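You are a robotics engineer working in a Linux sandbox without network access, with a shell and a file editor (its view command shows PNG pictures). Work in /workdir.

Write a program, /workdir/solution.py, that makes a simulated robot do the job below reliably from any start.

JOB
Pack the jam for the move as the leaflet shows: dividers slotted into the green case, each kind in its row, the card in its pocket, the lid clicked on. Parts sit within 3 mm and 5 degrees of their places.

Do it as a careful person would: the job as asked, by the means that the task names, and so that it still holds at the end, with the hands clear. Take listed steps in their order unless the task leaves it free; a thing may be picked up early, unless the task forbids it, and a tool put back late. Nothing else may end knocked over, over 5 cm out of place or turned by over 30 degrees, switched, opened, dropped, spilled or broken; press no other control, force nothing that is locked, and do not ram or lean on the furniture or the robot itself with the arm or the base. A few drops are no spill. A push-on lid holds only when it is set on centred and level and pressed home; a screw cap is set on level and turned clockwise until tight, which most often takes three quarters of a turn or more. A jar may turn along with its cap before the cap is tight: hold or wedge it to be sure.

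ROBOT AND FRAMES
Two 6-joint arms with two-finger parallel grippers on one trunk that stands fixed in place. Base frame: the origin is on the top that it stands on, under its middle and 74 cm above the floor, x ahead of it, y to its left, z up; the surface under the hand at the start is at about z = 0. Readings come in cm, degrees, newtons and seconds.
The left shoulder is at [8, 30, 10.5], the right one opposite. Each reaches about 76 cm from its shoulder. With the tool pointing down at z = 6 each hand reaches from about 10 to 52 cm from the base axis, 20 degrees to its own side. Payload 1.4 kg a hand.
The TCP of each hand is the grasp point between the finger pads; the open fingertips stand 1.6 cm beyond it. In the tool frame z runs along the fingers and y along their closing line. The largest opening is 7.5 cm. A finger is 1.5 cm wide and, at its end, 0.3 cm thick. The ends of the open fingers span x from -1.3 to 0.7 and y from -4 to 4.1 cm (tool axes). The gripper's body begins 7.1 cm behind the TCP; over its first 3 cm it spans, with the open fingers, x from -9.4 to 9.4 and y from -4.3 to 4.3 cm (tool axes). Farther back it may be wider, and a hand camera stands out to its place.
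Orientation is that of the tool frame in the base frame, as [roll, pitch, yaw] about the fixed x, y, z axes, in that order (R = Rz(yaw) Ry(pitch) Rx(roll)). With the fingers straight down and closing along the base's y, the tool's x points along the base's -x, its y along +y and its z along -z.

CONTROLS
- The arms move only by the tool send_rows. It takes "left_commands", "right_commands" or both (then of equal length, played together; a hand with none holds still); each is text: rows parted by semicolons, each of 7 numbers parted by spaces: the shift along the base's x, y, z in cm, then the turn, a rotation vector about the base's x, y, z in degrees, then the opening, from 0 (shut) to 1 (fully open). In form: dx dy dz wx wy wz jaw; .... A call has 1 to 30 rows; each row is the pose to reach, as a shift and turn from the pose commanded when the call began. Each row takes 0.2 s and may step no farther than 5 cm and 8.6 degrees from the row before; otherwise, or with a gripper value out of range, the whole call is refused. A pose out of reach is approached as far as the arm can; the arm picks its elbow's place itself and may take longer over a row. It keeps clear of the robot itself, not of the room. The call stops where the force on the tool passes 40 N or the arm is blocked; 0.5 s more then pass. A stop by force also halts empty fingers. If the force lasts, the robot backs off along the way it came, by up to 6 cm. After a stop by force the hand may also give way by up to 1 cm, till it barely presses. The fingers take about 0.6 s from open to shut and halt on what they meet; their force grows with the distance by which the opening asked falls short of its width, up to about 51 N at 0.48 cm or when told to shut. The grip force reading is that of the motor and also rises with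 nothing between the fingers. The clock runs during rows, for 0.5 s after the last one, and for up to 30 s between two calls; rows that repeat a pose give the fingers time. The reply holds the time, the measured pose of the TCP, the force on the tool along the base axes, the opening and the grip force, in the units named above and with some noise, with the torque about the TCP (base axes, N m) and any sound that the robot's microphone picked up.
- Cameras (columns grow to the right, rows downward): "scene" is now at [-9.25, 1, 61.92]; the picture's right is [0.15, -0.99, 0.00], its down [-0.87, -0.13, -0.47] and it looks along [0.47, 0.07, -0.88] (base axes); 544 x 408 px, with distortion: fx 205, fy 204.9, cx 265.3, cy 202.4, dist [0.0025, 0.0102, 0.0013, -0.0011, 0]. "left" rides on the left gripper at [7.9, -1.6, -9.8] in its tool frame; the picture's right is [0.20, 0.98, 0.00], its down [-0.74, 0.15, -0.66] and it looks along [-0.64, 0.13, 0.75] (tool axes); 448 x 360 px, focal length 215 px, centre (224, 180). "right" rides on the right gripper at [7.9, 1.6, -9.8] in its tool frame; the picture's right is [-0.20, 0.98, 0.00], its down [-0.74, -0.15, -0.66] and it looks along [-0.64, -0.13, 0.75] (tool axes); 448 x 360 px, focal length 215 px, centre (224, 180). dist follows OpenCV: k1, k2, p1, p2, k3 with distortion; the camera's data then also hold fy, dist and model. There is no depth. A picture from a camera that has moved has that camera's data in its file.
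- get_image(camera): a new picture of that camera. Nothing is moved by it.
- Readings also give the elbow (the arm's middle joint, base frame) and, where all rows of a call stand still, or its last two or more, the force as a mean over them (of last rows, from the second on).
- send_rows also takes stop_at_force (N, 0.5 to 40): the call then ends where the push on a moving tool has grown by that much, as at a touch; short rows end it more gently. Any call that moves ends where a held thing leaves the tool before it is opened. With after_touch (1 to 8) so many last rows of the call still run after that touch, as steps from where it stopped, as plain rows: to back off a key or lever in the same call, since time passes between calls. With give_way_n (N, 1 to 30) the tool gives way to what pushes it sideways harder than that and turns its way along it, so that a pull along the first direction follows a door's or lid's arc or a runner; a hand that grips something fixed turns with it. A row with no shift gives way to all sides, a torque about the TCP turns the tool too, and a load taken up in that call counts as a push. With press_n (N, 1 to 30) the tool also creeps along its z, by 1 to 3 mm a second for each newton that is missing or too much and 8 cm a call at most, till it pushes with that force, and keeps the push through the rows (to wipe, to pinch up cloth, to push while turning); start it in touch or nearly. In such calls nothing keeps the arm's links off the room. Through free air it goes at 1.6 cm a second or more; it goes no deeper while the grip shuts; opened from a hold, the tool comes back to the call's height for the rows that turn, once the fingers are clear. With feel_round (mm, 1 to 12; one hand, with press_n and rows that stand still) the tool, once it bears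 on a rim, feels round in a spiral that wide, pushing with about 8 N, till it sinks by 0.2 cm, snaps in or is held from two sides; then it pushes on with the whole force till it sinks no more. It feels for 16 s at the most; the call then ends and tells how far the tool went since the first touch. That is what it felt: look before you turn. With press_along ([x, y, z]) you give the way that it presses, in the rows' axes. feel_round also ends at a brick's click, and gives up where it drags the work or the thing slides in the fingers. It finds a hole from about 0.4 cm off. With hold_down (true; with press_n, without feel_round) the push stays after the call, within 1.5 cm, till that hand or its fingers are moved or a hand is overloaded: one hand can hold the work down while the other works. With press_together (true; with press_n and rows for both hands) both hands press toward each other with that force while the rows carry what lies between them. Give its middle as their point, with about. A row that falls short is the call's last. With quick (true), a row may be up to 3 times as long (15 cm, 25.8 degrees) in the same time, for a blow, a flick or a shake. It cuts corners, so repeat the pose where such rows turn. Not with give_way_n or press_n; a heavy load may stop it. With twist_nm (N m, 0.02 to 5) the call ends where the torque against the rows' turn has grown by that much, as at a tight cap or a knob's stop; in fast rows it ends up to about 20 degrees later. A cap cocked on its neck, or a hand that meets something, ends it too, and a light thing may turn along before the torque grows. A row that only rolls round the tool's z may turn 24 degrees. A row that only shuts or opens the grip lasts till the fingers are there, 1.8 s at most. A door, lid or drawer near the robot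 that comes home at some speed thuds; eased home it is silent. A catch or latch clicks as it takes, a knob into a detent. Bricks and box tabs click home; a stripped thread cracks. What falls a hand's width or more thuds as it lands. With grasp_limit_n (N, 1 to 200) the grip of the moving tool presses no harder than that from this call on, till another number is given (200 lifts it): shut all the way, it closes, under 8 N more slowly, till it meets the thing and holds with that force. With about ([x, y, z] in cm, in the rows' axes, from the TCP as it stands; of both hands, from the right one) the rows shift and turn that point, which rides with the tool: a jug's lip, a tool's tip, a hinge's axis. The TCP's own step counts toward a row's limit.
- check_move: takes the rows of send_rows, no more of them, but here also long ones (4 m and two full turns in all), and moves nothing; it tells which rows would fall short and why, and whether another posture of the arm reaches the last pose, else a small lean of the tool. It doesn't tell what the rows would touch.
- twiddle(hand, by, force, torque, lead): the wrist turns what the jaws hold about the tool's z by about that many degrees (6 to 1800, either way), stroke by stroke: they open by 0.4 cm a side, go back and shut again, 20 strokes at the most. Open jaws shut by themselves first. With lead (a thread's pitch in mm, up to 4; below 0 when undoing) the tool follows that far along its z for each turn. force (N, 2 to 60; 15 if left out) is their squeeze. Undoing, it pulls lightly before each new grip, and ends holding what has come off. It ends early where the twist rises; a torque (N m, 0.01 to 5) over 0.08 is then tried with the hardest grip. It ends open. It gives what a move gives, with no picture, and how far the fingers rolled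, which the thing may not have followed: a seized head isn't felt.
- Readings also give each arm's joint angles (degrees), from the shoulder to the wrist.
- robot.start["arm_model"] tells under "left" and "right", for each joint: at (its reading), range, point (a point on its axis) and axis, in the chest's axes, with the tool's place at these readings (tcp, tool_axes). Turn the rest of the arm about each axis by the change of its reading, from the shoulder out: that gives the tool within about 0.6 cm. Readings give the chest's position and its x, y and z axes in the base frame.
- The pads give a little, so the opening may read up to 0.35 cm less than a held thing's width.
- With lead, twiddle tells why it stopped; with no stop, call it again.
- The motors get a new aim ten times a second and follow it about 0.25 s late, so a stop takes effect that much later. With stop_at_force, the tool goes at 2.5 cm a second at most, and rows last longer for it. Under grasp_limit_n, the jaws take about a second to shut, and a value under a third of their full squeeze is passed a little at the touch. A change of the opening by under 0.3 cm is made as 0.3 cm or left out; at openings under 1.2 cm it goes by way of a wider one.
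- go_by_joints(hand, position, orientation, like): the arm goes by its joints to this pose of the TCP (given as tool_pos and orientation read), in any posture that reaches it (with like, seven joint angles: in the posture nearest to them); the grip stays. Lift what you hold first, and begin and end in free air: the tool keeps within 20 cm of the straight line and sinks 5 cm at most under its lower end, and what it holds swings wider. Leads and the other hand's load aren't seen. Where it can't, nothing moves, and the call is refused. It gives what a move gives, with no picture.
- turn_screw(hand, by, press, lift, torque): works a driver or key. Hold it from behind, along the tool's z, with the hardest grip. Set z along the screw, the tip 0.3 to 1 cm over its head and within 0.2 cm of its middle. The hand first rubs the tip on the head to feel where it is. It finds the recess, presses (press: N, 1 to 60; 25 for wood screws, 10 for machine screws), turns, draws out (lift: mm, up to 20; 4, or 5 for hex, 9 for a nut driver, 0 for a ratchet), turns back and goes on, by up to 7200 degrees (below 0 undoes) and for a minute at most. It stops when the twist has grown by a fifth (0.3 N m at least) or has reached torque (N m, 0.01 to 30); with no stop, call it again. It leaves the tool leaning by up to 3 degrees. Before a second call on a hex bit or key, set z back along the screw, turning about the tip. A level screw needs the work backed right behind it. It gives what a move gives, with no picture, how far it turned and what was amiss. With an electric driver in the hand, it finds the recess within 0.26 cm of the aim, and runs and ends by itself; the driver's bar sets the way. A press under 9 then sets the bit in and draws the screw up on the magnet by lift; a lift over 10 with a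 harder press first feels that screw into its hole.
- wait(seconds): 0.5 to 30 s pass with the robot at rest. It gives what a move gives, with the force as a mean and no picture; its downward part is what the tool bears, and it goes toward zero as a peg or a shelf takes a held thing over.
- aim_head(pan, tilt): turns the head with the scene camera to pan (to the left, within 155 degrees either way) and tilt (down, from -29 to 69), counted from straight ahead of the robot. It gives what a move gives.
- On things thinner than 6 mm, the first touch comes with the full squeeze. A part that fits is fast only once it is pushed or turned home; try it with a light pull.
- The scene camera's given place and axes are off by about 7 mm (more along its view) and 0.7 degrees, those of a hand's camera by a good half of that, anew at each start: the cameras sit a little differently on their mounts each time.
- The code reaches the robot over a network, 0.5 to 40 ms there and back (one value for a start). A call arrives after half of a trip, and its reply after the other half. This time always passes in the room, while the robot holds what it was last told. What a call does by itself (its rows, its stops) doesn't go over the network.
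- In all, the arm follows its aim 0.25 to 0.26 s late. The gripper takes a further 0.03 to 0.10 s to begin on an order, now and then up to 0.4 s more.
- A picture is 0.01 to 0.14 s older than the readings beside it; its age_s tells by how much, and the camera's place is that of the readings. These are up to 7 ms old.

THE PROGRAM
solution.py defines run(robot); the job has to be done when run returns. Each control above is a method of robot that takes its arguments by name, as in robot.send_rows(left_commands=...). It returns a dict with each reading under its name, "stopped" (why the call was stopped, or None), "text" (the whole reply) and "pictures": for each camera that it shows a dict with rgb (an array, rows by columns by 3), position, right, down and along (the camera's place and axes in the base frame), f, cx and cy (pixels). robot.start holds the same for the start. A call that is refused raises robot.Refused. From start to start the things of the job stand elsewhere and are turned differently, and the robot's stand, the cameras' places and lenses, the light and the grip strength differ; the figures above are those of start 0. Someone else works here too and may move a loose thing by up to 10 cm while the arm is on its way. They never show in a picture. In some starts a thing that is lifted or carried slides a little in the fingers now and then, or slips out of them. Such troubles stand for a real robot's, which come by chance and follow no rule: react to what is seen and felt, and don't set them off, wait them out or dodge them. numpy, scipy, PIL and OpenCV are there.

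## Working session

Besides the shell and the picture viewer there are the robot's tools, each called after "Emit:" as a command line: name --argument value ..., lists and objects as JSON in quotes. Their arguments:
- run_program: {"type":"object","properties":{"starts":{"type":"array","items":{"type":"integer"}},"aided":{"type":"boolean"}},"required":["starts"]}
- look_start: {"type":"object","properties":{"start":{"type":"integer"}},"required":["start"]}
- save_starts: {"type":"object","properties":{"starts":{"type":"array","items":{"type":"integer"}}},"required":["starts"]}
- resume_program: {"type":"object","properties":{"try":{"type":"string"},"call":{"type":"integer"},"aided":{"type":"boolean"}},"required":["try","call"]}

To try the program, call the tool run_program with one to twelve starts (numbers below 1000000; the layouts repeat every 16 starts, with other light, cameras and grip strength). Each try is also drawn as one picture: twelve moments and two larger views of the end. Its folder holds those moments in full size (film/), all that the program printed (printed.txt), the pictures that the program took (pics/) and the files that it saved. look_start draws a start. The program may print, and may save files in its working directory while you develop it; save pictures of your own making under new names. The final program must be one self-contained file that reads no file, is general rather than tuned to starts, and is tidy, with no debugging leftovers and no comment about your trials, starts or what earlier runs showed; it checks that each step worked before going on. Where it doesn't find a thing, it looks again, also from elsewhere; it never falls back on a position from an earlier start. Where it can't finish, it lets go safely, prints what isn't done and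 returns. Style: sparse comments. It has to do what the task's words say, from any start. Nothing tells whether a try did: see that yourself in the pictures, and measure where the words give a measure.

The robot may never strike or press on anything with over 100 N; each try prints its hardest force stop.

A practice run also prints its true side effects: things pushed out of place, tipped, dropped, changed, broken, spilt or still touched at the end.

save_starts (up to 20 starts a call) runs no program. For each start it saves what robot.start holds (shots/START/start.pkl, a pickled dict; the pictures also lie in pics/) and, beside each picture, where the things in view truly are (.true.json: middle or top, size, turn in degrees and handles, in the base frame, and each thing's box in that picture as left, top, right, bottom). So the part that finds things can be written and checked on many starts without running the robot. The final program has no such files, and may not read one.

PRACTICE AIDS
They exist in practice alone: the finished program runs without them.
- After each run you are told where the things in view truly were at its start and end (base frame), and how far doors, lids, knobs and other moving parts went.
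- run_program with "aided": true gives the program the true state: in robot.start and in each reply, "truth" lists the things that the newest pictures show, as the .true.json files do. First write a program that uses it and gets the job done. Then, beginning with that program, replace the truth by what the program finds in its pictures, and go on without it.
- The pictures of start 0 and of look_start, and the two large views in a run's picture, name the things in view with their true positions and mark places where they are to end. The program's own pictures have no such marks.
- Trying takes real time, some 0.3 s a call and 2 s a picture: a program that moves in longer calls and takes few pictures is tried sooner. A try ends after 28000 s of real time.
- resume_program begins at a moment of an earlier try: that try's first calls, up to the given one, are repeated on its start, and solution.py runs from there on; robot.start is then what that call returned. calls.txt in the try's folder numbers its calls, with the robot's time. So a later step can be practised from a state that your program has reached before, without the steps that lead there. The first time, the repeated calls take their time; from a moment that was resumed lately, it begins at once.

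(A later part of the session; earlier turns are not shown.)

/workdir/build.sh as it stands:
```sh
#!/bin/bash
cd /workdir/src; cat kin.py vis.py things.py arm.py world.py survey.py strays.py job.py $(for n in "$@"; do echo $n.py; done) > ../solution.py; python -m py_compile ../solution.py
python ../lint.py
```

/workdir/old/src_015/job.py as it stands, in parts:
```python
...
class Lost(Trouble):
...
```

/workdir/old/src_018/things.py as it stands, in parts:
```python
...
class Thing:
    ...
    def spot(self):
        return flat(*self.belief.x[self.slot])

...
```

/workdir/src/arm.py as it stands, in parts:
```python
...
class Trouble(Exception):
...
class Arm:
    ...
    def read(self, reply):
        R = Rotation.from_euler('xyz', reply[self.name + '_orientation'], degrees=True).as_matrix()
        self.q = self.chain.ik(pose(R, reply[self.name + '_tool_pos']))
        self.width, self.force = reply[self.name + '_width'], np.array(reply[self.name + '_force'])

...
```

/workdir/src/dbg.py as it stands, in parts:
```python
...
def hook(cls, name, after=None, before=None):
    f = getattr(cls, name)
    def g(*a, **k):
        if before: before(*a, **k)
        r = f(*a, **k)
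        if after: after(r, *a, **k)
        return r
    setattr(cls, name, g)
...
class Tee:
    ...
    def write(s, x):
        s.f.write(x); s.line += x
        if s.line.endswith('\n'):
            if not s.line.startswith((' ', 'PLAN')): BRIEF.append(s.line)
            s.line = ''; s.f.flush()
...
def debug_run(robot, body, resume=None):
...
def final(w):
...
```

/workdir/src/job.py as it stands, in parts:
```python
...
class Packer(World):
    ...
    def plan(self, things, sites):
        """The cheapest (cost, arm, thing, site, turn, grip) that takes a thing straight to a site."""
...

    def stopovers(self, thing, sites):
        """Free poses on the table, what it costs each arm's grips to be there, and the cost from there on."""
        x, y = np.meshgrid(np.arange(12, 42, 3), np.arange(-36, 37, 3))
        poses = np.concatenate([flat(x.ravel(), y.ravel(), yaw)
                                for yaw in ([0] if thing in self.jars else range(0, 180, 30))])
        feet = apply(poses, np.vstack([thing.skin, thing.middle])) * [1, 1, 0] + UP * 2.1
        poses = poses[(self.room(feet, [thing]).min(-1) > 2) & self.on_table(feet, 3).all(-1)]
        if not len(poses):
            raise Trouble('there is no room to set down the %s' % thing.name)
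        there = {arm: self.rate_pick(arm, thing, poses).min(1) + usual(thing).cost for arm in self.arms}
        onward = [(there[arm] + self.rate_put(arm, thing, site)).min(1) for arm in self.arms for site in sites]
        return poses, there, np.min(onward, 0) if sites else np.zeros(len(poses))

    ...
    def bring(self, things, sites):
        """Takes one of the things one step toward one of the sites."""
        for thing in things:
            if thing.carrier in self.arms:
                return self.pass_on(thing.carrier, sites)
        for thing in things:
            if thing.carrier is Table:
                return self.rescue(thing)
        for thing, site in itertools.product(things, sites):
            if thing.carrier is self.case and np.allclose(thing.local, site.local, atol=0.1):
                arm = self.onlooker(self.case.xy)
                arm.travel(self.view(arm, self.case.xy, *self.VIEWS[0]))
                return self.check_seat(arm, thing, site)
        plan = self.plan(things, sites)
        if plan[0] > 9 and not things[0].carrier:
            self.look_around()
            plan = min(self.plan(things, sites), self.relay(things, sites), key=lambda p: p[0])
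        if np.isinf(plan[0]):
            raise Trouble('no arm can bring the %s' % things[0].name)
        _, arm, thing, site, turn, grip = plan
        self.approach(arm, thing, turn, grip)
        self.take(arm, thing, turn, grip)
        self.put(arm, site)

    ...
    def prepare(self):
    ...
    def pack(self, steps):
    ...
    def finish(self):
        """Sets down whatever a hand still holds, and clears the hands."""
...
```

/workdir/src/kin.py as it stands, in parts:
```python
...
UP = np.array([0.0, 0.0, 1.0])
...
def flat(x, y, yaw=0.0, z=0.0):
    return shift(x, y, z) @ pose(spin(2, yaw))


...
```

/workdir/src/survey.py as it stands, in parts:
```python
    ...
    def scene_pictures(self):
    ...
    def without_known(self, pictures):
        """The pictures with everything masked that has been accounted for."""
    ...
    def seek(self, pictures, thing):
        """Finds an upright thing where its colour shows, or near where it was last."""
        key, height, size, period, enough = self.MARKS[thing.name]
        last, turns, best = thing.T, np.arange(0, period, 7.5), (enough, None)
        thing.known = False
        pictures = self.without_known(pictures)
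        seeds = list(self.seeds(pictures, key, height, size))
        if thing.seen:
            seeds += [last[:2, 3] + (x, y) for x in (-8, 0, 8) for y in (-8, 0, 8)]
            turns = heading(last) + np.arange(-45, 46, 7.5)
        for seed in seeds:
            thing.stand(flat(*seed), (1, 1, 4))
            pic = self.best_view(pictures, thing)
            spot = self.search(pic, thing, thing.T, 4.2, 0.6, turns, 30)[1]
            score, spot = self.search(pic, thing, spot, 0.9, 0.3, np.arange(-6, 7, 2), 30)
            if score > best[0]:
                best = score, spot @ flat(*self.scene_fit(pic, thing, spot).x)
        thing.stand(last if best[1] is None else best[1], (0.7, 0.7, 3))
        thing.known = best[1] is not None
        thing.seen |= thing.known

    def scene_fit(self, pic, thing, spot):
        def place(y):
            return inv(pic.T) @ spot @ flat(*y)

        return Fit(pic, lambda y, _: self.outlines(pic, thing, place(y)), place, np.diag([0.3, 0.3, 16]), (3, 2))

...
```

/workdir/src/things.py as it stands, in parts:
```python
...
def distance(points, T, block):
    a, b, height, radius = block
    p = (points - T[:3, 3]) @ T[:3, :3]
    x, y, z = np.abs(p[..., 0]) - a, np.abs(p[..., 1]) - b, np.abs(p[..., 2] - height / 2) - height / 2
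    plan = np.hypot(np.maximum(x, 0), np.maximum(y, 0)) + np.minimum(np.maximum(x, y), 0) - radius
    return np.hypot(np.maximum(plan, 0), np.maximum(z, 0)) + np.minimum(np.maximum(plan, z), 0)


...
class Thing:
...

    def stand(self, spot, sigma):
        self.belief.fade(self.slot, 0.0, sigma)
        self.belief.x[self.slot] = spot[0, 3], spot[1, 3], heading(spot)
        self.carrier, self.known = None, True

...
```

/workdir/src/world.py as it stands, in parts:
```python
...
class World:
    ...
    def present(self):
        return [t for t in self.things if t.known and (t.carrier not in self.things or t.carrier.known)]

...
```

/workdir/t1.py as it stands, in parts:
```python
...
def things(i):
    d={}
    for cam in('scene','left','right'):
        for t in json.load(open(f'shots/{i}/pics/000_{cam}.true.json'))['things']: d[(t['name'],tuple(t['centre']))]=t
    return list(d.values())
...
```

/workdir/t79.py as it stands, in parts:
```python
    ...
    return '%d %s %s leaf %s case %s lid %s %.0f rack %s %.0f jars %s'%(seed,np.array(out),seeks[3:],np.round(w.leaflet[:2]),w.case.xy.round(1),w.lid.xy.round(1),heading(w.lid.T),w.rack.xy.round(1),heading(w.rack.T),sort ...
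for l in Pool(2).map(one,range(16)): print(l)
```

```bash
cd /workdir && python - <<'E'
def sub(f,a,b):
    s=open('src/'+f).read(); assert s.count(a)==1,(f,a,s.count(a)); open('src/'+f,'w').write(s.replace(a,b))
sub('survey.py','''        """Finds an upright thing where its colour shows, or near where it was last."""
        key, height, size, period, enough = self.MARKS[thing.name]
        last, turns, best = thing.T, np.arange(0, period, 7.5), (enough, None)
        thing.known = False
        pictures = self.without_known(pictures)
''','''        """Finds an upright thing where its colour shows, or near where it was last, but not inside another."""
        key, height, size, period, enough = self.MARKS[thing.name]
        last, turns, best = thing.T, np.arange(0, period, 7.5), (enough, None)
        thing.known = False
        pictures, others = self.without_known(pictures), [t for t in self.present() if t not in self.jars]
''')
sub('survey.py','''            if score > best[0]:
                best = score, spot @ flat(*self.scene_fit(pic, thing, spot).x)
''','''            if score > best[0] and not any(thing.overlaps(spot, other) for other in others):
                best = score, spot @ flat(*self.scene_fit(pic, thing, spot).x)
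''')
sub('things.py','''    def stand(self, spot, sigma):
''','''    def overlaps(self, spot, other):
        a, b, _, radius = self.bulk[0]
        return distance(spot[:3, 3] + UP, other.T, other.bulk[0]) < (min(a, b) + radius) / 2

    def stand(self, spot, sigma):
''')
sub('job.py','''    def stopovers(self, thing, sites):
''','''    def obstacle(self, things, sites):
        """A loose thing without which there would be a plan."""
        for other in self.jars + [self.lid]:
            if other.known and not other.carrier and other not in things:
                other.known = False
                cost, other.known = self.plan(things, sites)[0], True
                if np.isfinite(cost):
                    return other
        return None

    def stopovers(self, thing, sites):
''')
sub('job.py','''            raise Trouble('no arm can bring the %s' % things[0].name)
''','''            other = self.obstacle(things, sites)
            raise Lost(other, 'is in the way') if other else Trouble('no arm can bring the %s' % things[0].name)
''')
E
cat > src/ex15.py <<'E'
def body(w):
    hook(World, 'survey', report)
    steps = list(w.steps()); prepare = w.prepare
    def fake():
        prepare()
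        w.lid.stand(w.case.T @ flat(0.8, -12.6, 0), (0.7, 0.7, 3)); print('FAKE lid', w.lid.xy)
    w.prepare = fake
    try: w.pack(steps)
    except (Trouble, w.robot.Refused) as e: print('GIVE UP', e)
    finally:
        w.finish(); w.scene_pictures(); final(w)
def run(robot): debug_run(robot, body, None)
E
sed -i 's/range(16)/[3,3,0,1]+list(range(16,28))/' t79.py; OMP_NUM_THREADS=1 python t79.py | cut -c1-120; ./build.sh dbg ex15; cat src/strays.py | sed -n 1,135p
```

```text
3 [1.2 1.2] ['rac', 'lid'] leaf [ 52. -14.] case [ 26.9 -15.5] lid [ 38.7 -63.3] -1 rack [ 33.7 -39.7] -8 jars [[8, 11],
3 [1.2 1.2] ['rac', 'lid'] leaf [ 52. -14.] case [ 26.9 -15.5] lid [ 38.7 -63.3] -1 rack [ 33.7 -39.7] -8 jars [[8, 11],
0 [1.2 1.2] ['rac', 'lid'] leaf [ 52. -13.] case [ 26.8 -15.4] lid [ 38.8 -63.2] -1 rack [ 33.7 -39.6] -8 jars [[8, 12],
1 [1.2 1.2] ['rac', 'lid'] leaf [ 52. -13.] case [ 26.8 -15.4] lid [ 38.8 -63.2] -1 rack [ 33.7 -39.6] -8 jars [[8, 11],
16 [1.2 1.2] ['rac', 'lid'] leaf [ 52. -14.] case [ 26.8 -15.5] lid [ 38.6 -63.3] -1 rack [ 33.6 -39.7] -8 jars [[8, 11]
17 [1.2 1.2] ['rac', 'lid'] leaf [ 52. -14.] case [ 26.7 -15.6] lid [ 38.5 -63.4] -1 rack [ 33.5 -39.8] -8 jars [[8, 12]
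18 [1.2 1.2] ['rac', 'lid'] leaf [ 52. -14.] case [ 26.8 -15.5] lid [ 38.6 -63.3] -1 rack [ 33.6 -39.7] -8 jars [[8, 11]
19 [1.2 1.2] ['rac', 'lid'] leaf [ 52. -13.] case [ 26.6 -15.6] lid [ 37.5 -62.9] -1 rack [ 33.  -39.8] -8 jars [[8, 12]
20 [1.2 1.2] ['rac', 'lid'] leaf [ 52. -13.] case [ 26.8 -15.4] lid [ 38.8 -63.1] -1 rack [ 33.7 -39.5] -8 jars [[8, 12]
21 [1.2 1.2] ['rac', 'lid'] leaf [ 52. -13.] case [ 26.7 -15.4] lid [ 37.6 -62.7] -1 rack [ 33.1 -39.6] -8 jars [[9, 12]
22 [1.2 1.2] ['rac', 'lid'] leaf [ 52. -14.] case [ 26.8 -15.5] lid [ 38.7 -63.3] -1 rack [ 33.7 -39.7] -8 jars [[8, 11]
23 [1.2 1.2] ['rac', 'lid'] leaf [ 52. -14.] case [ 26.8 -15.5] lid [ 38.7 -63.3] -1 rack [ 33.6 -39.7] -8 jars [[8, 11]
24 [1.2 1.2] ['rac', 'lid'] leaf [ 52. -14.] case [ 26.8 -15.6] lid [ 38.6 -63.4] -1 rack [ 33.6 -39.8] -8 jars [[8, 11]
25 [1.2 1.2] ['rac', 'lid'] leaf [ 52. -14.] case [ 26.8 -15.5] lid [ 38.5 -63.3] -1 rack [ 33.6 -39.7] -8 jars [[8, 11]
26 [1.2 1.2] ['rac', 'lid'] leaf [ 52. -13.] case [ 26.9 -15.4] lid [ 38.8 -63.2] -1 rack [ 33.8 -39.6] -8 jars [[8, 11]
27 [1.2 1.2] ['rac', 'lid'] leaf [ 52. -13.] case [ 26.8 -15.4] lid [ 38.8 -63.1] -1 rack [ 33.7 -39.5] -8 jars [[8, 12]
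ATTR? w sum 288


# ---------------------------------------------------------------- things that lie in any pose

# Colours as logarithms of red / green, blue / green and brightness, less those of the table: mean and spread.
TINTS = {'wood': (0, 0, -0.05, 0.035, 0.06, 0.35), 'shade': (0.06, -0.1, -0.8, 0.06, 0.14, 0.5),
         'white': (-0.16, 0.23, -0.4, 0.07, 0.07, 0.6), 'veil': (-0.125, 0.2, 0.04, 0.04, 0.07, 0.2),
         'green': (-0.66, 0.14, -1.1, 0.22, 0.09, 0.6), 'blue': (-0.5, 0.65, -1.1, 0.19, 0.13, 0.55),
         'card': (0.6, 0.17, -0.7, 0.32, 0.15, 0.55),
         'cherry jam': (0.5, 0.13, -1.15, 0.28, 0.15, 0.4), 'cherry cap': (0.77, 0.23, -0.5, 0.24, 0.08, 0.4),
         'peach jam': (0.28, -0.7, -0.6, 0.08, 0.33, 0.4), 'peach cap': (0.02, -0.72, -0.2, 0.07, 0.28, 0.38),
         'fig jam': (0.14, 0.18, -1.1, 0.1, 0.16, 0.42), 'fig cap': (0.16, 0.78, -0.5, 0.09, 0.15, 0.4)}
PAINTS = {'case': [{'green': 1}], 'rack': [], 'white divider': [{'white': 1}], 'blue divider': [{'blue': 1}],
          'card': [{'card': 0.8, 'white': 0.2}], 'lid': [{'green': 1}, {'veil': 0.7, 'white': 0.3}],
          **{name: [{name[:-3] + 'jam': 0.8, 'white': 0.2}, {name[:-3] + 'cap': 1, 'white': 0.01}] for name in KINDS}}


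def patch(xs, zs):
    return np.array([(x, 0, z) for x in xs for z in zs])


def climb(score, T, keeps, spreads, free, lever):
    """Improves poses by random steps in the `free` base axes, and keeps ever fewer of them."""
    random, T = np.random.default_rng(0), T[:, None]
    for keep, spread in zip(keeps, spreads):
        scores = score(T.reshape(-1, 4, 4)).reshape(T.shape[:2])
        best = np.argsort(-scores.max(1))[:int(keep)]
        found = T[best, scores[best].argmax(1)]
        steps = random.normal(size=(max(12, 200 // len(best)), 6)) * spread * free
        steps *= random.random(steps.shape) < 0.6
        steps[0] = 0
        turns = Rotation.from_rotvec(steps[:, 3:] / lever).as_matrix()
        T = pose(turns @ found[:, None, :3, :3], found[:, None, :3, 3] + steps[:, :3])
    return found


class Stray:
    """Finds the pose of a lost thing that explains most of its colours in pictures from several sides."""
    SPACINGS, STEP, SPAN, HEIGHT = (1.5, 0.8, 0.4), 0.5, 20, 14

    # What tells top from bottom: slots, print, cap. A colour, its points, and the turns that look alike.
    TELLTALES = {'white divider': (lambda c: -pale(c), patch((-2.95, 2.95), np.linspace(2.6, 4.1, 6)), 180),
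                 'blue divider': (lambda c: -blue(c), patch((-2.95, 2.95), np.linspace(0.3, 1.8, 6)), 180),
                 'card': (ink, patch(np.linspace(-2.2, 2.2, 15), np.linspace(5.2, 5.9, 4)), 90)}

    def __init__(self, world, thing, spot, pictures):
        self.world, self.thing, self.spot = world, thing, spot
        self.centred, self.lever = pose(p=-thing.middle), max(thing.bulk[0][0], 3.5)
        self.surfaces = []
        for spacing in self.SPACINGS:
            parts = [part for shape in thing.shapes for part in shape.surface(spacing)]
            points, normals = map(np.vstack, zip(*parts))
            self.surfaces.append((points - thing.middle, normals,
                                  np.concatenate([[i] * len(part[0]) for i, part in enumerate(parts)])))
        self.views = [view for view in map(self.evidence, pictures) if view]
        axes = [np.arange(c - self.SPAN, c + self.SPAN, self.STEP) for c in spot]
        self.grid = np.stack(np.meshgrid(*axes, np.arange(-1.5, self.HEIGHT, self.STEP), indexing='ij'), -1)
        self.room = world.room(self.grid, [world.case]).astype(np.float32)
        if thing in world.plates:
            self.room = np.maximum(self.room, np.minimum(world.room(self.grid, [world.case, world.rack]), 0))

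    def evidence(self, pic):
        """How much more each pixel looks like each part than like what is known there, and the depth of that."""
        world, uv = self.world, np.stack(np.meshgrid(*map(np.arange, pic.size)), -1)
        rays, foot = pic.rays(uv[::2, ::2]).reshape(-1, 3), pic.on_plane(uv, 0.0)
        clutter = (~world.in_the_open(pic, foot - [1.5, 0, 0]) | ~world.on_table(foot, 1.5)
                   | (np.abs(np.abs(foot[..., :2]) - np.abs(world.arms[0].chain.base[:2])) < (5, 12)).all(-1))
        front, covers = np.full(uv.shape[:2], 1e3, np.float32), {}
        for thing in world.present():
            for shape in thing.shapes if norm(thing.xy - self.spot) < 45 else []:
                depth = np.minimum(shape.depth(inv(pic.T) @ thing.T, rays), 1e3).astype(np.float32)
                depth = cv2.resize(depth.reshape(uv[::2, ::2].shape[:2]), pic.size, interpolation=cv2.INTER_NEAREST)
                covers[thing.name] = np.minimum(covers.get(thing.name, 1e3), cv2.erode(depth, np.ones((7, 7))))
                front = front if shape.clear else np.minimum(front, depth)
        shown = pic.shows(uv) & (norm(foot[..., :2] - self.spot) < 35)
        bare = shown & ~clutter & (np.min([front, *covers.values()], 0) == 1e3)
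        if bare.sum() < 300:
            return None
        colour = np.dstack(chroma(pic.rgb) + (np.log(pic.rgb + 6).mean(-1),))
        if self.thing is world.lid:  # It may veil half of the wood in view.
            bare &= colour[..., 1] <= np.median(colour[bare, 1])
        colour -= np.median(colour[bare], 0)
        like = {name: np.exp(-0.5 * norm((colour - tint[:3]) / tint[3:]) ** 2) / np.prod(tint[3:])
                for name, tint in TINTS.items()}

        def parts(name):
            return np.array([sum(like[tint] * share for tint, share in paint.items()) for paint in PAINTS[name]])

        own = parts(self.thing.name)
        known = like['wood'] + 0.1 * like['shade'] + clutter * (3 * like['white'] + like['veil'] + 0.4 * own.sum(0))
        known += sum((depth < 1e3) * parts(name).sum(0) for name, depth in covers.items())
        gain = ((own - known) / (own.sum(0) + known + 1) * shown).astype(np.float32)
        scale = pic.f[0] / norm(np.r_[self.spot, 3] - pic.T[:3, 3])
        maps = [np.vstack([np.dstack([cv2.GaussianBlur(g, (0, 0), 0.25 * spacing * scale) * shown, front])
                           for g in gain]) for spacing in self.SPACINGS]
        return pic, maps

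    def gains(self, view, P, part, level):
        """The evidence at points in a view's camera frame, and whether it tells anything."""
        pic, maps = view
        uv = np.clip(pic.project(P), 0, pic.size - 1) + np.multiply.outer(part, (0, pic.size[1]))
        gain, front = np.moveaxis(pic.sample(uv, maps[level]), -1, 0)
        return gain, (P[..., 2] < front + 0.6) & (P[..., 2] > 4) & (gain != 0)

    def explained(self, T, level):
        """Pixels that the thing explains with its middle at poses T, and pixels that it covers."""
        (points, normals, part), total = self.surfaces[level], np.zeros((2, len(T)))
        for view in self.views:
            C = inv(view[0].T) @ T
            P = apply(C, points)
            gain, seen = self.gains(view, P, part, level)
            facing = np.maximum(inv(C)[:, :3, 3] @ normals.T - (points * normals).sum(1), 0)
            area = seen * facing * view[0].f[0] ** 2 / np.maximum(P[..., 2], 4) ** 3
            total += (gain * area).sum(1), area.sum(1)
        return total

    def score(self, T, level):
        """As explained, but less where the thing would float or be inside another."""
        cells = np.rint((apply(T, self.surfaces[0][0]) - self.grid[0, 0, 0]) / self.STEP).astype(int)
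        room = self.room[tuple(np.moveaxis(np.clip(cells, 0, np.array(self.room.shape) - 1), -1, 0))]
        odd = 3 * np.maximum(-room - 0.2, 0).mean(1) + 0.15 * np.maximum(room.min(1) - 0.7, 0)
        odd += 0.3 * np.maximum(T[:, 2, 3] - 10, 0) + ~self.world.on_table(T[:, :3, 3])
        gain, area = self.explained(T, level)
        return gain - odd * area

    def guesses(self, count=15000):
        """Poses that put some point of the thing where the views agree on its colour."""
        random, (points, normals, part) = np.random.default_rng(0), self.surfaces[1]
        grid = self.grid.reshape(len(self.grid), -1, 3)
        votes = np.zeros(grid.shape[:2])
        for view in self.views:
            gain, seen = self.gains(view, apply(inv(view[0].T), grid), part.max() * (self.thing.name != 'lid'), 2)
            votes += np.maximum(gain, -0.3) * seen * (1 if view[0].arm else 0.3)
        weights = np.maximum(votes.ravel() * (self.room.ravel() > -0.4), 0) ** 3 + 1e-9
        marks = points[part == part.max() * (self.thing.name != 'lid')]
```

Emit:
run_program --starts '[165,119,121,122]' --aided true

```text
start 165: the program ran to its end; ended at 116 s after 73 calls; force stops 0; side effects: none; picture: runs/055_start165/film.png
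truly, at the start (base frame, cm): jam case middle [24.5, -16.1, 2.6], turned -72.0 degrees; white divider middle [31.9, -34.1, 3.0], turned 170.0 degrees; blue divider middle [30.9, -40.0, 3.0], turned 170.0 degrees; white divider middle [31.4, -37.0, 3.0], turned 170.0 degrees; blue divider middle [30.4, -42.9, 3.0], turned 170.0 degrees; cherry jam jar middle [38.6, 30.6, 3.4], turned 168.0 degrees; cherry jam jar middle [35.4, 9.0, 3.4], turned 51.0 degrees; cherry jam jar middle [48.1, 17.7, 3.4], turned -122.0 degrees; peach jam jar middle [9.0, 11.8, 3.4], turned 18.0 degrees; peach jam jar middle [32.9, 1.1, 3.4], turned -75.0 degrees; peach jam jar middle [34.3, 21.9, 3.4], turned 45.0 degrees; fig jam jar middle [44.4, -1.5, 3.4], turned 108.0 degrees; fig jam jar middle [44.7, -24.3, 3.4], turned 134.0 degrees; fig jam jar middle [44.8, -11.4, 3.4], turned 54.0 degrees; clear lid middle [34.8, -63.2, 2.8], turned 178.0 degrees; slotted block middle [30.9, -40.0, 1.1], turned -100.0 degrees
truly, at the end (base frame, cm): jam case middle [24.5, -16.1, 2.6], turned -72.0 degrees; white divider middle [31.9, -34.1, 3.0], turned 170.0 degrees; blue divider middle [30.9, -40.0, 3.0], turned 170.0 degrees; white divider middle [31.4, -37.0, 3.0], turned 170.0 degrees; blue divider middle [30.4, -42.9, 3.0], turned 170.0 degrees; fragile card middle [29.9, -45.9, 4.2], turned 170.0 degrees; cherry jam jar middle [38.6, 30.6, 3.4], turned 168.0 degrees; cherry jam jar middle [35.4, 9.0, 3.4], turned 51.0 degrees; cherry jam jar middle [48.1, 17.7, 3.4], turned -122.0 degrees; peach jam jar middle [9.0, 11.8, 3.4], turned 18.0 degrees; peach jam jar middle [32.9, 1.1, 3.4], turned -75.0 degrees; peach jam jar middle [34.3, 21.9, 3.4], turned 45.0 degrees; fig jam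 jar middle [44.4, -1.5, 3.4], turned 108.0 degrees; fig jam jar middle [44.7, -24.3, 3.4], turned 134.0 degrees; fig jam jar middle [44.8, -11.4, 3.4], turned 54.0 degrees; clear lid middle [34.8, -63.2, 2.8], turned 178.0 degrees
FINAL  w1952 b2184 w2215 b2458 f3054 cj2138 cj1196 cj2642 pj697 pj1286 pj2059 fj2880 fj2209 fj2612 c4848
Trace ne 2447, in <lambda> hook(Packer, 'bring', None, lambda w, *a: (save(w), print(' CKPT', w.robot.n))) File "solution.py", line 2417, in save pickle.dump(dict(objs=[pack(o) for o in w.things + w.arms + [w, w.belief]], model=w.robot.start['arm_model']), open('ckpt_%d.pkl' % w.robot.n, 'wb')) AttributeError: Can't get local object 'body.<locals>.fake' 
 0 drops 0 troubles
END t=116/136

start 119: the program ran to its end; ended at 118 s after 72 calls; force stops 0; side effects: none; picture: runs/055_start119/film.png
truly, at the start (base frame, cm): jam case middle [31.5, -19.3, 2.6], turned -88.0 degrees; white divider middle [33.2, -32.8, 3.0], turned -175.0 degrees; blue divider middle [33.7, -38.7, 3.0], turned -175.0 degrees; white divider middle [33.4, -35.7, 3.0], turned -175.0 degrees; blue divider middle [33.9, -41.7, 3.0], turned -175.0 degrees; fragile card middle [34.2, -44.7, 4.2], turned -175.0 degrees; cherry jam jar middle [39.0, 10.3, 3.4], turned 112.0 degrees; cherry jam jar middle [12.0, -8.1, 3.4], turned 155.0 degrees; cherry jam jar middle [62.6, 11.9, 3.4], turned 97.0 degrees; peach jam jar middle [30.0, 15.2, 3.4], turned 51.0 degrees; peach jam jar middle [14.9, 11.1, 3.4], turned 98.0 degrees; peach jam jar middle [52.2, 20.7, 3.4], turned -149.0 degrees; fig jam jar middle [23.4, 4.2, 3.4], turned -37.0 degrees; fig jam jar middle [43.2, -0.1, 3.4], turned -113.0 degrees; fig jam jar middle [39.5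, 22.6, 3.4], turned -47.0 degrees; clear lid middle [15.6, -56.3, 2.8], turned -5.0 degrees
truly, at the end (base frame, cm): jam case middle [31.5, -19.3, 2.6], turned -88.0 degrees; white divider middle [33.2, -32.8, 3.0], turned -175.0 degrees; blue divider middle [33.7, -38.7, 3.0], turned -175.0 degrees; white divider middle [33.4, -35.7, 3.0], turned -175.0 degrees; blue divider middle [33.9, -41.7, 3.0], turned -175.0 degrees; fragile card middle [34.2, -44.7, 4.2], turned -175.0 degrees; cherry jam jar middle [39.0, 10.3, 3.4], turned 112.0 degrees; cherry jam jar middle [12.0, -8.1, 3.4], turned 155.0 degrees; cherry jam jar middle [62.6, 11.9, 3.4], turned 97.0 degrees; peach jam jar middle [30.0, 15.2, 3.4], turned 51.0 degrees; peach jam jar middle [14.9, 11.1, 3.4], turned 98.0 degrees; peach jam jar middle [52.2, 20.7, 3.4], turned -149.0 degrees; fig jam jar middle [23.4, 4.2, 3.4], turned -37.0 degrees; fig jam jar middle [43.2, -0.1, 3.4], turned -113.0 degrees; fig jam jar middle [39.5, 22.6, 3.4], turned -47.0 degrees; clear lid middle [15.6, -56.3, 2.8], turned -5.0 degrees
FINAL  w1375 b1655 w1661 b1955 f2796 cj208 cj2560 cj2568 pj131 pj1620 pj2158 fj202 fj1770 fj1477 c4077
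Trace ne 2447, in <lambda> hook(Packer, 'bring', None, lambda w, *a: (save(w), print(' CKPT', w.robot.n))) File "solution.py", line 2417, in save pickle.dump(dict(objs=[pack(o) for o in w.things + w.arms + [w, w.belief]], model=w.robot.start['arm_model']), open('ckpt_%d.pkl' % w.robot.n, 'wb')) AttributeError: Can't get local object 'body.<locals>.fake' 
 0 drops 0 troubles
END t=118/137

start 121: the program ran to its end; ended at 117 s after 73 calls; force stops 0; side effects: none; picture: runs/055_start121/film.png
truly, at the start (base frame, cm): jam case middle [36.2, 22.2, 2.6], turned -179.0 degrees; white divider middle [32.3, 6.7, 3.0], turned 179.0 degrees; blue divider middle [32.2, 0.7, 3.0], turned 179.0 degrees; white divider middle [32.3, 3.7, 3.0], turned 179.0 degrees; blue divider middle [32.2, -2.3, 3.0], turned 179.0 degrees; fragile card middle [32.1, -5.3, 4.2], turned 179.0 degrees; cherry jam jar middle [6.7, 51.1, 3.4], turned -83.0 degrees; cherry jam jar middle [21.9, 49.2, 3.4], turned -166.0 degrees; cherry jam jar middle [29.2, 38.7, 3.4], turned 117.0 degrees; peach jam jar middle [19.8, 61.2, 3.4], turned 120.0 degrees; peach jam jar middle [21.6, 24.6, 3.4], turned -96.0 degrees; peach jam jar middle [52.2, 51.1, 3.4], turned 56.0 degrees; fig jam jar middle [41.7, 39.2, 3.4], turned -94.0 degrees; fig jam jar middle [34.6, 47.5, 3.4], turned 158.0 degrees; fig jam jar middle [33.0, 57.9, 3.4], turned -118.0 degrees; clear lid middle [44.7, -22.8, 2.8], turned -47.0 degrees
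truly, at the end (base frame, cm): jam case middle [36.2, 22.2, 2.6], turned -179.0 degrees; white divider middle [32.3, 6.7, 3.0], turned 179.0 degrees; blue divider middle [32.2, 0.7, 3.0], turned 179.0 degrees; white divider middle [32.3, 3.7, 3.0], turned 179.0 degrees; blue divider middle [32.2, -2.3, 3.0], turned 179.0 degrees; fragile card middle [32.1, -5.3, 4.2], turned 179.0 degrees; cherry jam jar middle [6.7, 51.1, 3.4], turned -83.0 degrees; cherry jam jar middle [21.9, 49.2, 3.4], turned -166.0 degrees; cherry jam jar middle [29.2, 38.7, 3.4], turned 117.0 degrees; peach jam jar middle [21.6, 24.6, 3.4], turned -96.0 degrees; peach jam jar middle [52.2, 51.1, 3.4], turned 56.0 degrees; fig jam jar middle [41.7, 39.2, 3.4], turned -94.0 degrees; fig jam jar middle [34.6, 47.5, 3.4], turned 158.0 degrees; fig jam jar middle [33.0, 57.9, 3.4], turned -118.0 degrees; clear lid middle [44.7, -22.8, 2.8], turned -47.0 degrees
FINAL  w1260 b2088 w1547 b2388 f3741 cj3592 cj3381 cj2314 pj428 pj2924 fj1161 fj2006 fj3056 c4542
Trace ne 2447, in <lambda> hook(Packer, 'bring', None, lambda w, *a: (save(w), print(' CKPT', w.robot.n))) File "solution.py", line 2417, in save pickle.dump(dict(objs=[pack(o) for o in w.things + w.arms + [w, w.belief]], model=w.robot.start['arm_model']), open('ckpt_%d.pkl' % w.robot.n, 'wb')) AttributeError: Can't get local object 'body.<locals>.fake' 
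 0 drops 0 troubles
END t=117/137

start 122: the program ran to its end; ended at 114 s after 72 calls; force stops 0; side effects: none; picture: runs/055_start122/film.png
truly, at the start (base frame, cm): jam case middle [32.9, 1.8, 2.6], turned 103.0 degrees; white divider middle [33.0, -13.0, 3.0], turned -180.0 degrees; blue divider middle [33.0, -19.0, 3.0], turned 180.0 degrees; white divider middle [33.0, -16.0, 3.0], turned -180.0 degrees; blue divider middle [33.0, -22.0, 3.0], turned 180.0 degrees; fragile card middle [33.0, -25.0, 4.2], turned -180.0 degrees; cherry jam jar middle [32.0, 39.7, 3.4], turned -57.0 degrees; cherry jam jar middle [32.0, 18.7, 3.4], turned 175.0 degrees; cherry jam jar middle [42.7, 27.7, 3.4], turned 70.0 degrees; peach jam jar middle [23.0, 34.8, 3.4], turned 106.0 degrees; peach jam jar middle [43.2, 40.8, 3.4], turned -105.0 degrees; fig jam jar middle [13.8, 18.7, 3.4], turned 156.0 degrees; fig jam jar middle [33.0, 28.5, 3.4], turned -121.0 degrees; fig jam jar middle [24.9, 20.4, 3.4], turned -6.0 degrees; clear lid middle [44.3, -43.1, 2.8], turned -144.0 degrees; slotted block middle [33.0, -19.0, 1.1], turned -90.0 degrees
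truly, at the end (base frame, cm): jam case middle [32.9, 1.8, 2.6], turned 103.0 degrees; white divider middle [33.0, -13.0, 3.0], turned -180.0 degrees; blue divider middle [33.0, -19.0, 3.0], turned 180.0 degrees; white divider middle [33.0, -16.0, 3.0], turned -180.0 degrees; blue divider middle [33.0, -22.0, 3.0], turned 180.0 degrees; fragile card middle [33.0, -25.0, 4.2], turned -180.0 degrees; cherry jam jar middle [32.0, 39.7, 3.4], turned -57.0 degrees; cherry jam jar middle [32.0, 18.7, 3.4], turned 175.0 degrees; cherry jam jar middle [42.7, 27.7, 3.4], turned 70.0 degrees; peach jam jar middle [30.3, 51.8, 3.4], turned -38.0 degrees; peach jam jar middle [23.0, 34.8, 3.4], turned 106.0 degrees; peach jam jar middle [43.2, 40.8, 3.4], turned -105.0 degrees; fig jam jar middle [13.8, 18.7, 3.4], turned 156.0 degrees; fig jam jar middle [33.0, 28.5, 3.4], turned -121.0 degrees; fig jam jar middle [24.9, 20.4, 3.4], turned -6.0 degrees; clear lid middle [44.3, -43.1, 2.8], turned -144.0 degrees
FINAL  w1445 b1780 w1737 b2079 f3046 cj1426 cj949 cj2189 pj956 pj196 pj1942 fj2031 fj256 fj919 c4655
Trace ne 2447, in <lambda> hook(Packer, 'bring', None, lambda w, *a: (save(w), print(' CKPT', w.robot.n))) File "solution.py", line 2417, in save pickle.dump(dict(objs=[pack(o) for o in w.things + w.arms + [w, w.belief]], model=w.robot.start['arm_model']), open('ckpt_%d.pkl' % w.robot.n, 'wb')) AttributeError: Can't get local object 'body.<locals>.fake' 
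 0 drops 0 troubles
END t=114/127
```

```bash
cd /workdir && cat build.sh && cat src/ex15.py && cat src/dbg.py && ls old ends runs | head -120
```

```text
#!/bin/bash
cd /workdir/src; cat kin.py vis.py things.py arm.py world.py survey.py strays.py job.py $(for n in "$@"; do echo $n.py; done) > ../solution.py; python -m py_compile ../solution.py
python ../lint.py
def body(w):
    hook(World, 'survey', report)
    steps = list(w.steps()); prepare = w.prepare
    def fake():
        prepare()
        w.lid.stand(w.case.T @ flat(0.8, -12.6, 0), (0.7, 0.7, 3)); print('FAKE lid', w.lid.xy)
    w.prepare = fake
    try: w.pack(steps)
    except (Trouble, w.robot.Refused) as e: print('GIVE UP', e)
    finally:
        w.finish(); w.scene_pictures(); final(w)
def run(robot): debug_run(robot, body, None)


import sys, pickle, time, traceback, functools
np.set_printoptions(precision=2, suppress=True, linewidth=190)
LOG, TRUTH, T0 = [], {}, time.time()
TN = {'case': 'jam case', 'rack': 'slotted block', 'lid': 'clear lid', 'card': 'fragile card'}
def truth_pose(t):
    T = flat(*t['centre'][:2], t['yaw'], t['foot_top_z'][0])
    return T @ shift(0, .6) if t['name'] == 'jam case' else T
def tr_of(th, tr=None):
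    n = TN.get(th.name, th.name.replace(' jar', ' jam jar'))
    c = [t for t in (TRUTH.get('now') if tr is None else tr) or [] if t['name'] == n]
    mid = apply(th.T, UP * th.bulk[-1][2] / 2)
    return min(c, key=lambda t: norm(mid - t['centre'])) if c else None
def rel(w, th):
    """true - believed middle of a thing, relative to the case, in the case's axes; yaw error; true tilt"""
    t, c = tr_of(th), tr_of(w.case) or TRUTH.get('case')
    if not t or not c: return ''
    TRUTH['case'] = c
    C = truth_pose(c); mid = apply(th.T, UP * th.bulk[-1][2] / 2)
    e = apply(inv(C), t['centre']) - apply(inv(w.case.T), mid)
    y = wrap(t['yaw'] - c['yaw'] - heading(th.T) + heading(w.case.T), 180) if 'jar' not in th.name else 0
    return ' | true %s err %s yaw %.1f tilt %.1f/%.1f' % (apply(inv(C), t['centre']), e, y, t['tilt'], tilt(th.T))
def off(th):
    t = tr_of(th, [t for l in LOG[-3:] for t in l['truth'] or []])
    return '| true %s tilt %.0f/%.0f' % (np.array(t['centre']) - apply(th.T, th.middle), t['tilt'], tilt(th.T)) if t else '| unseen'
class Spy:
    def __init__(s, r): s.r, s.start, s.n, s.clock = r, r.start, 0, 0
    def __getattr__(s, k):
        if k == 'Refused': return s.r.Refused
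        def call(**a):
            s.n += 1; rep = getattr(s.r, k)(**a); s.clock = rep.get('clock', s.clock)
            if k == 'get_image': TRUTH['now'] = rep.get('truth')
            for l in rep.get('text', '').split('\n'):
                if 'sound' in l or 'heard' in l or 'click' in l: print('HEARD', s.n, l, rep['right_force'], rep['left_force'])
            for key in rep:
                if 'out of reach' in key: print('SHORT', s.n, key[:150], str(rep[key])[:200])
            if rep.get('stopped'): print('STOP', s.n, rep['stopped'][:70])
            return rep
        return call
def state(w):
    return dict(things=[(t.known, t.T, t.carrier.name if t.carrier else None, t.local) for t in w.things], leaflet=w.leaflet, sides=w.sides,
                arms=[(a.q, a.width, a.mount, a.slack) for a in w.arms], x=w.belief.x.copy())
def hook(cls, name, after=None, before=None):
    f = getattr(cls, name)
    def g(*a, **k):
        if before: before(*a, **k)
        r = f(*a, **k)
        if after: after(r, *a, **k)
        return r
    setattr(cls, name, g)
def keep(w, pic, tag):
    pic.n = w.robot.n
    LOG.append(dict(tag=tag, n=w.robot.n, pic={k: (cv2.imencode('.png', v.astype(np.uint8))[1] if k in ('rgb', 'hidden') else v.copy()) for k, v in vars(pic).items() if k not in ('arm', 'n')}, truth=TRUTH.get('now'), state=state(w)))
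    if len(LOG) % 50 == 0: flush()
def flush():
    i = (len(LOG) - 1) // 50; pickle.dump(LOG[50 * i:], open('log%02d.pkl' % i, 'wb'))
    if len(LOG) % 50 == 0:
        for l in LOG: l['pic'] = None
OUT, BRIEF = sys.stdout, []
class Tee:
    f, line = open('debug.txt', 'w'), ''
    def write(s, x):
        s.f.write(x); s.line += x
        if s.line.endswith('\n'):
            if not s.line.startswith((' ', 'PLAN')): BRIEF.append(s.line)
            s.line = ''; s.f.flush()
    def flush(s): pass
def save(w):
    def pack(o): return {k: ('@', (w.things + w.arms + [Table]).index(v)) if isinstance(v, (Thing, Arm)) or v is Table else v for k, v in vars(o).items() if k not in ('world', 'belief', 'chain', 'shapes', 'robot', 'arms', 'things', 'plates', 'jars', 'troubles')}
    pickle.dump(dict(objs=[pack(o) for o in w.things + w.arms + [w, w.belief]], model=w.robot.start['arm_model']), open('ckpt_%d.pkl' % w.robot.n, 'wb'))
def restore(robot, run, n):
    d = pickle.load(open('/workdir/runs/%s/ckpt_%d.pkl' % (run, n), 'rb')); s = Spy(robot); s.start = dict(robot.start, arm_model=d['model']); s.n = n
    if 'left_tool_pos' not in s.start: s.start.update(robot.wait(seconds=0.5)); s.n += 1
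    w = Packer(s); all_ = w.things + w.arms
    for o, v in zip(all_ + [w, w.belief], d['objs']):
        for k, x in v.items(): setattr(o, k, (all_ + [Table])[x[1]] if isinstance(x, tuple) and len(x) == 2 and isinstance(x[0], str) else x)
    return w
def debug_run(robot, body, resume=None):
    sys.stdout = Tee()
    hook(Arm, 'look', lambda r, a: keep(a.world, r, a.name))
    hook(World, 'mask_arms', lambda r, w, p: p.arm or keep(w, p, 'scene'))
    hook(World, 'measure', lambda r, w, p, t, *a, **k: print('  %d see %s %s %s %.2f/%d' % (p.n, t.name, r[0].x[:6], r[0].x[6:], r[0].share, r[0].count)))
    hook(World, 'refit', lambda r, w, p, t, *a, **k: k or len(a) > 3 and a[3].any() or print('  %d refit %s %s %.2f/%d z %.2f%s' % (p.n, t.name, r[0].x, r[0].share, r[0].count, t.T[2, 3], rel(w, t))))
    hook(Arm, 'settle', lambda r, a, *x, **k: print('  settle %.2f lift %.2f' % (r, a.lift - a.give(a.q)[1:4] @ (a.q - a.command + a.give(a.q) * 0)[1:4] / (a.give(a.q)[1:4] ** 2).sum()), a.bias[:3]))
    hook(Packer, 'plan', lambda r, w, *a: print('PLAN %.1f %s %s %s t=%.0f/%.0f' % (r[0], r[1].name, r[2].name, r[4:], w.robot.clock, time.time() - T0)))
    hook(World, 'seek', lambda r, w, p, t: print(' SEEK %s %.2f' % (t.name, 0), t.known, w.belief.x[t.slot]))
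    def res(a): return gap(a.chain.fk(a.command), a.chain.fk(a.q))
    hook(Arm, 'realign', lambda r, a: TRUTH['n'] != a.world.robot.n and print('REALIGN', TRUTH['n'], a.name, TRUTH['res'], res(a)), lambda a: (TRUTH.update(n=a.world.robot.n, res=res(a)), print('  arrive %s %.2f' % (a.name, norm(res(a) / [1, 1, 1, 3, 3, 3])))))
    hook(Packer, 'relay', lambda r, w, *a: print('RELAY %.1f' % r[0], r[1].name, r[2].name, r[3].T[:3, 3], r[4:]))
    hook(Packer, 'check_load', lambda r, w, a, *x: norm(gap(TRUTH['l'], a.held.local) * [1, 1, 1, .1, .1, .1]) > .3 and print('SLID', w.robot.n, a.held.name, gap(TRUTH['l'], a.held.local)), lambda w, a, *x: TRUTH.update(l=a.held.local))
    hook(Stray, 'search', lambda r, s, *a: print(' STRAY', s.world.robot.n, s.thing.name, '%.2f' % r[2], apply(r[0], s.thing.middle), r[0][2, :3], 'spot', s.spot, 't=%.0f' % (time.time() - T0)))
    hook(Packer, 'locate', lambda r, w, t, s: print('LOCATED', w.robot.n, t.name, t.known and (apply(t.T, t.middle).round(1), t.T[2, :3].round(1), t.carrier and t.carrier.name), off(t)))
    hook(Packer, 'plan_rescue', lambda r, w, t, T: np.allclose(T, t.T) and print('RESCUE %.1f' % r[0], r[1].name, GRIPS[t.name].index(r[2]), r[2].pads[r[4], :3, 3], 'tilt %.0f' % tilt(r[2].at(t.T)[r[3], r[4]])))
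    hook(Packer, 'plan_shove', lambda r, w, t: print('DRAG', w.robot.n, r[0].name, r[2][:2, 3], 'tilt %.0f' % tilt(r[1])))
    hook(Packer, 'plan_handover', lambda r, w, a, b, s: print('HANDOVER', w.robot.n, GRIPS[a.held.name].index(r[1]), r[0].round(), 't=%.0f' % (time.time() - T0)))
    hook(Packer, 'pinpoint', lambda r, w, p, t, s, *o: print('  %d pin %s %.2f' % (p.n, t.name, s), gap(np.eye(4), inv(t.local) @ r), off(t)))
    hook(Packer, 'grasp', lambda r, w, a, *x: print(' GRASP', w.robot.n, a.width))
    hook(Packer, 'recover', None, lambda w, t, *a: print('TROUBLE', w.robot.n, t))
    hook(Packer, 'put', None, lambda w, a, s: print(' PUT', w.robot.n, 'width', a.width))
    hook(Packer, 'bring', None, lambda w, *a: (save(w), print(' CKPT', w.robot.n)))
    hook(Packer, 'look_around', None, lambda w, *a: (save(w), print(' CKPT', w.robot.n)))
    hook(Packer, 'misfit', lambda r, w, a, t, s, p=None: print(' REVIEW %d' % p.n if p else ' DONE' if apply(a.T, PAD)[2] > 9 else ' MISFIT' + ' held' * bool(a.held), t.name, r[0], '%.2f' % r[1], rel(w, t)))
    hook(Arm, 'drop', lambda r, a: print('DROP', a.world.robot.n, a.name, r.name, r.T[:3, 3], 'pad', apply(a.T, PAD)), lambda a: print('drop from', a.held.T[:3, 3]))
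    w = restore(robot, *resume) if resume else Packer(Spy(robot))
    try: body(w)
    except Exception: print('Trace', ' '.join(l.strip() for l in traceback.format_exc().split('\n') if '~' not in l and '^' not in l)[-350:])
    finally:
        flush(); sys.stdout = OUT; open('brief.txt', 'w').write(''.join(BRIEF)); print(''.join(l for l in BRIEF if l.startswith(('GIVE', 'FINAL', 'Trace')))[-600:], sum(l.startswith('DROP') for l in BRIEF), 'drops', sum(l.startswith('TROUBLE') for l in BRIEF), 'troubles')
        print('END t=%.0f/%.0f' % (w.robot.clock, time.time() - T0))
def final(w):
    tr = TRUTH.get('now') or []; c = [t for t in tr if t['name'] == 'jam case']
    if not c: return
    out = ''
    for t in tr:
        if t['name'] in ('jam case', 'slotted block', 'jam leaflet'): continue
        p = apply(inv(truth_pose(c[0])), t['centre'])
        if 'jar' in t['name']: want = np.round(p / CELL) * CELL * [1, 0, 0] + [0, {'c': CELL, 'p': 0, 'f': -CELL}[t['name'][0]], 3.8]
        else: want = {'w': [0, np.sign(p[1]) * 2.95, 2.6], 'b': [np.sign(p[0]) * 2.95, 0, 2.6], 'f': [0, -10.3, 3.8], 'c': [0, 0, 7.2]}[t['name'][0]]
        e = norm(p - want); out += ' %s%.0f' % (t['name'][0] + ('j' if 'jar' in t['name'] else ''), e * 100) + ('/%d' % t['tilt'] if t['tilt'] > 1 else '')
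    print('FINAL', out)
def report(r, w, pictures):
    tr = [t for l in LOG if l['tag'] == 'scene' for t in l['truth'] or []]
    out = ''
    for th in [w.case, w.lid, w.plates[0]] + w.jars:
        t = tr_of(th, tr)
        if t: out += ' %.1f/%s' % (norm(truth_pose(t)[:2, 3] - th.xy), '%.0f' % wrap(t['yaw'] - heading(th.T), 360 if th is w.case else 180) if 'jar' not in th.name else (th.carrier is Table) * 'F') if th.known else ' --'
    print(' SURVEY', w.pocket.round(), w.sides, out)
ends:
039.txt
047.txt
048.txt
049.txt

old:
ex0.py
ex1.py
ex2.py
fing.pkl
fits.pkl
fits2.pkl
kin_old.py
solution_039_final.py
solution_047_final.py
solution_049_final.py
src_015
src_017
src_018
src_019
src_020
src_020b
src_021
src_022
src_024
src_025
src_026
src_029
src_031
src_032
src_039
src_046
src_047
src_049
t1.py
t10.py
t11.py
t12.py
t13.py
t14.py
t15.py
t2.py
t3.py
t4.py
t5.py
t6.py
t7.py
t8.py
t9.py
vis_old.py

runs:
003_start6
004_start6
005_start0
005_start5
005_start7
005_start9
008_start12
008_start6
009_start12
010_start14
011_start0
011_start9
012_start0
012_start12
013_start0
013_start3
014_start3
015_start1
015_start2
015_start3
015_start4
015_start5
015_start6
017_start2
017_start9
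018_start2
018_start6
018_start9
019_start10
019_start11
019_start12
019_start13
019_start14
019_start15
019_start7
019_start8
020_start11
020_start7
020_start9
021_start0
021_start1
021_start11
021_start3
021_start4
021_start5
022_start0
022_start1
022_start11
022_start3
022_start4
022_start5
023_start0
023_start11
023_start2
023_start3
023_start5
023_start6
024_start0
024_start1
024_start3
024_start4
024_start5
024_start9
025_start10
025_start2
025_start3
025_start6
```

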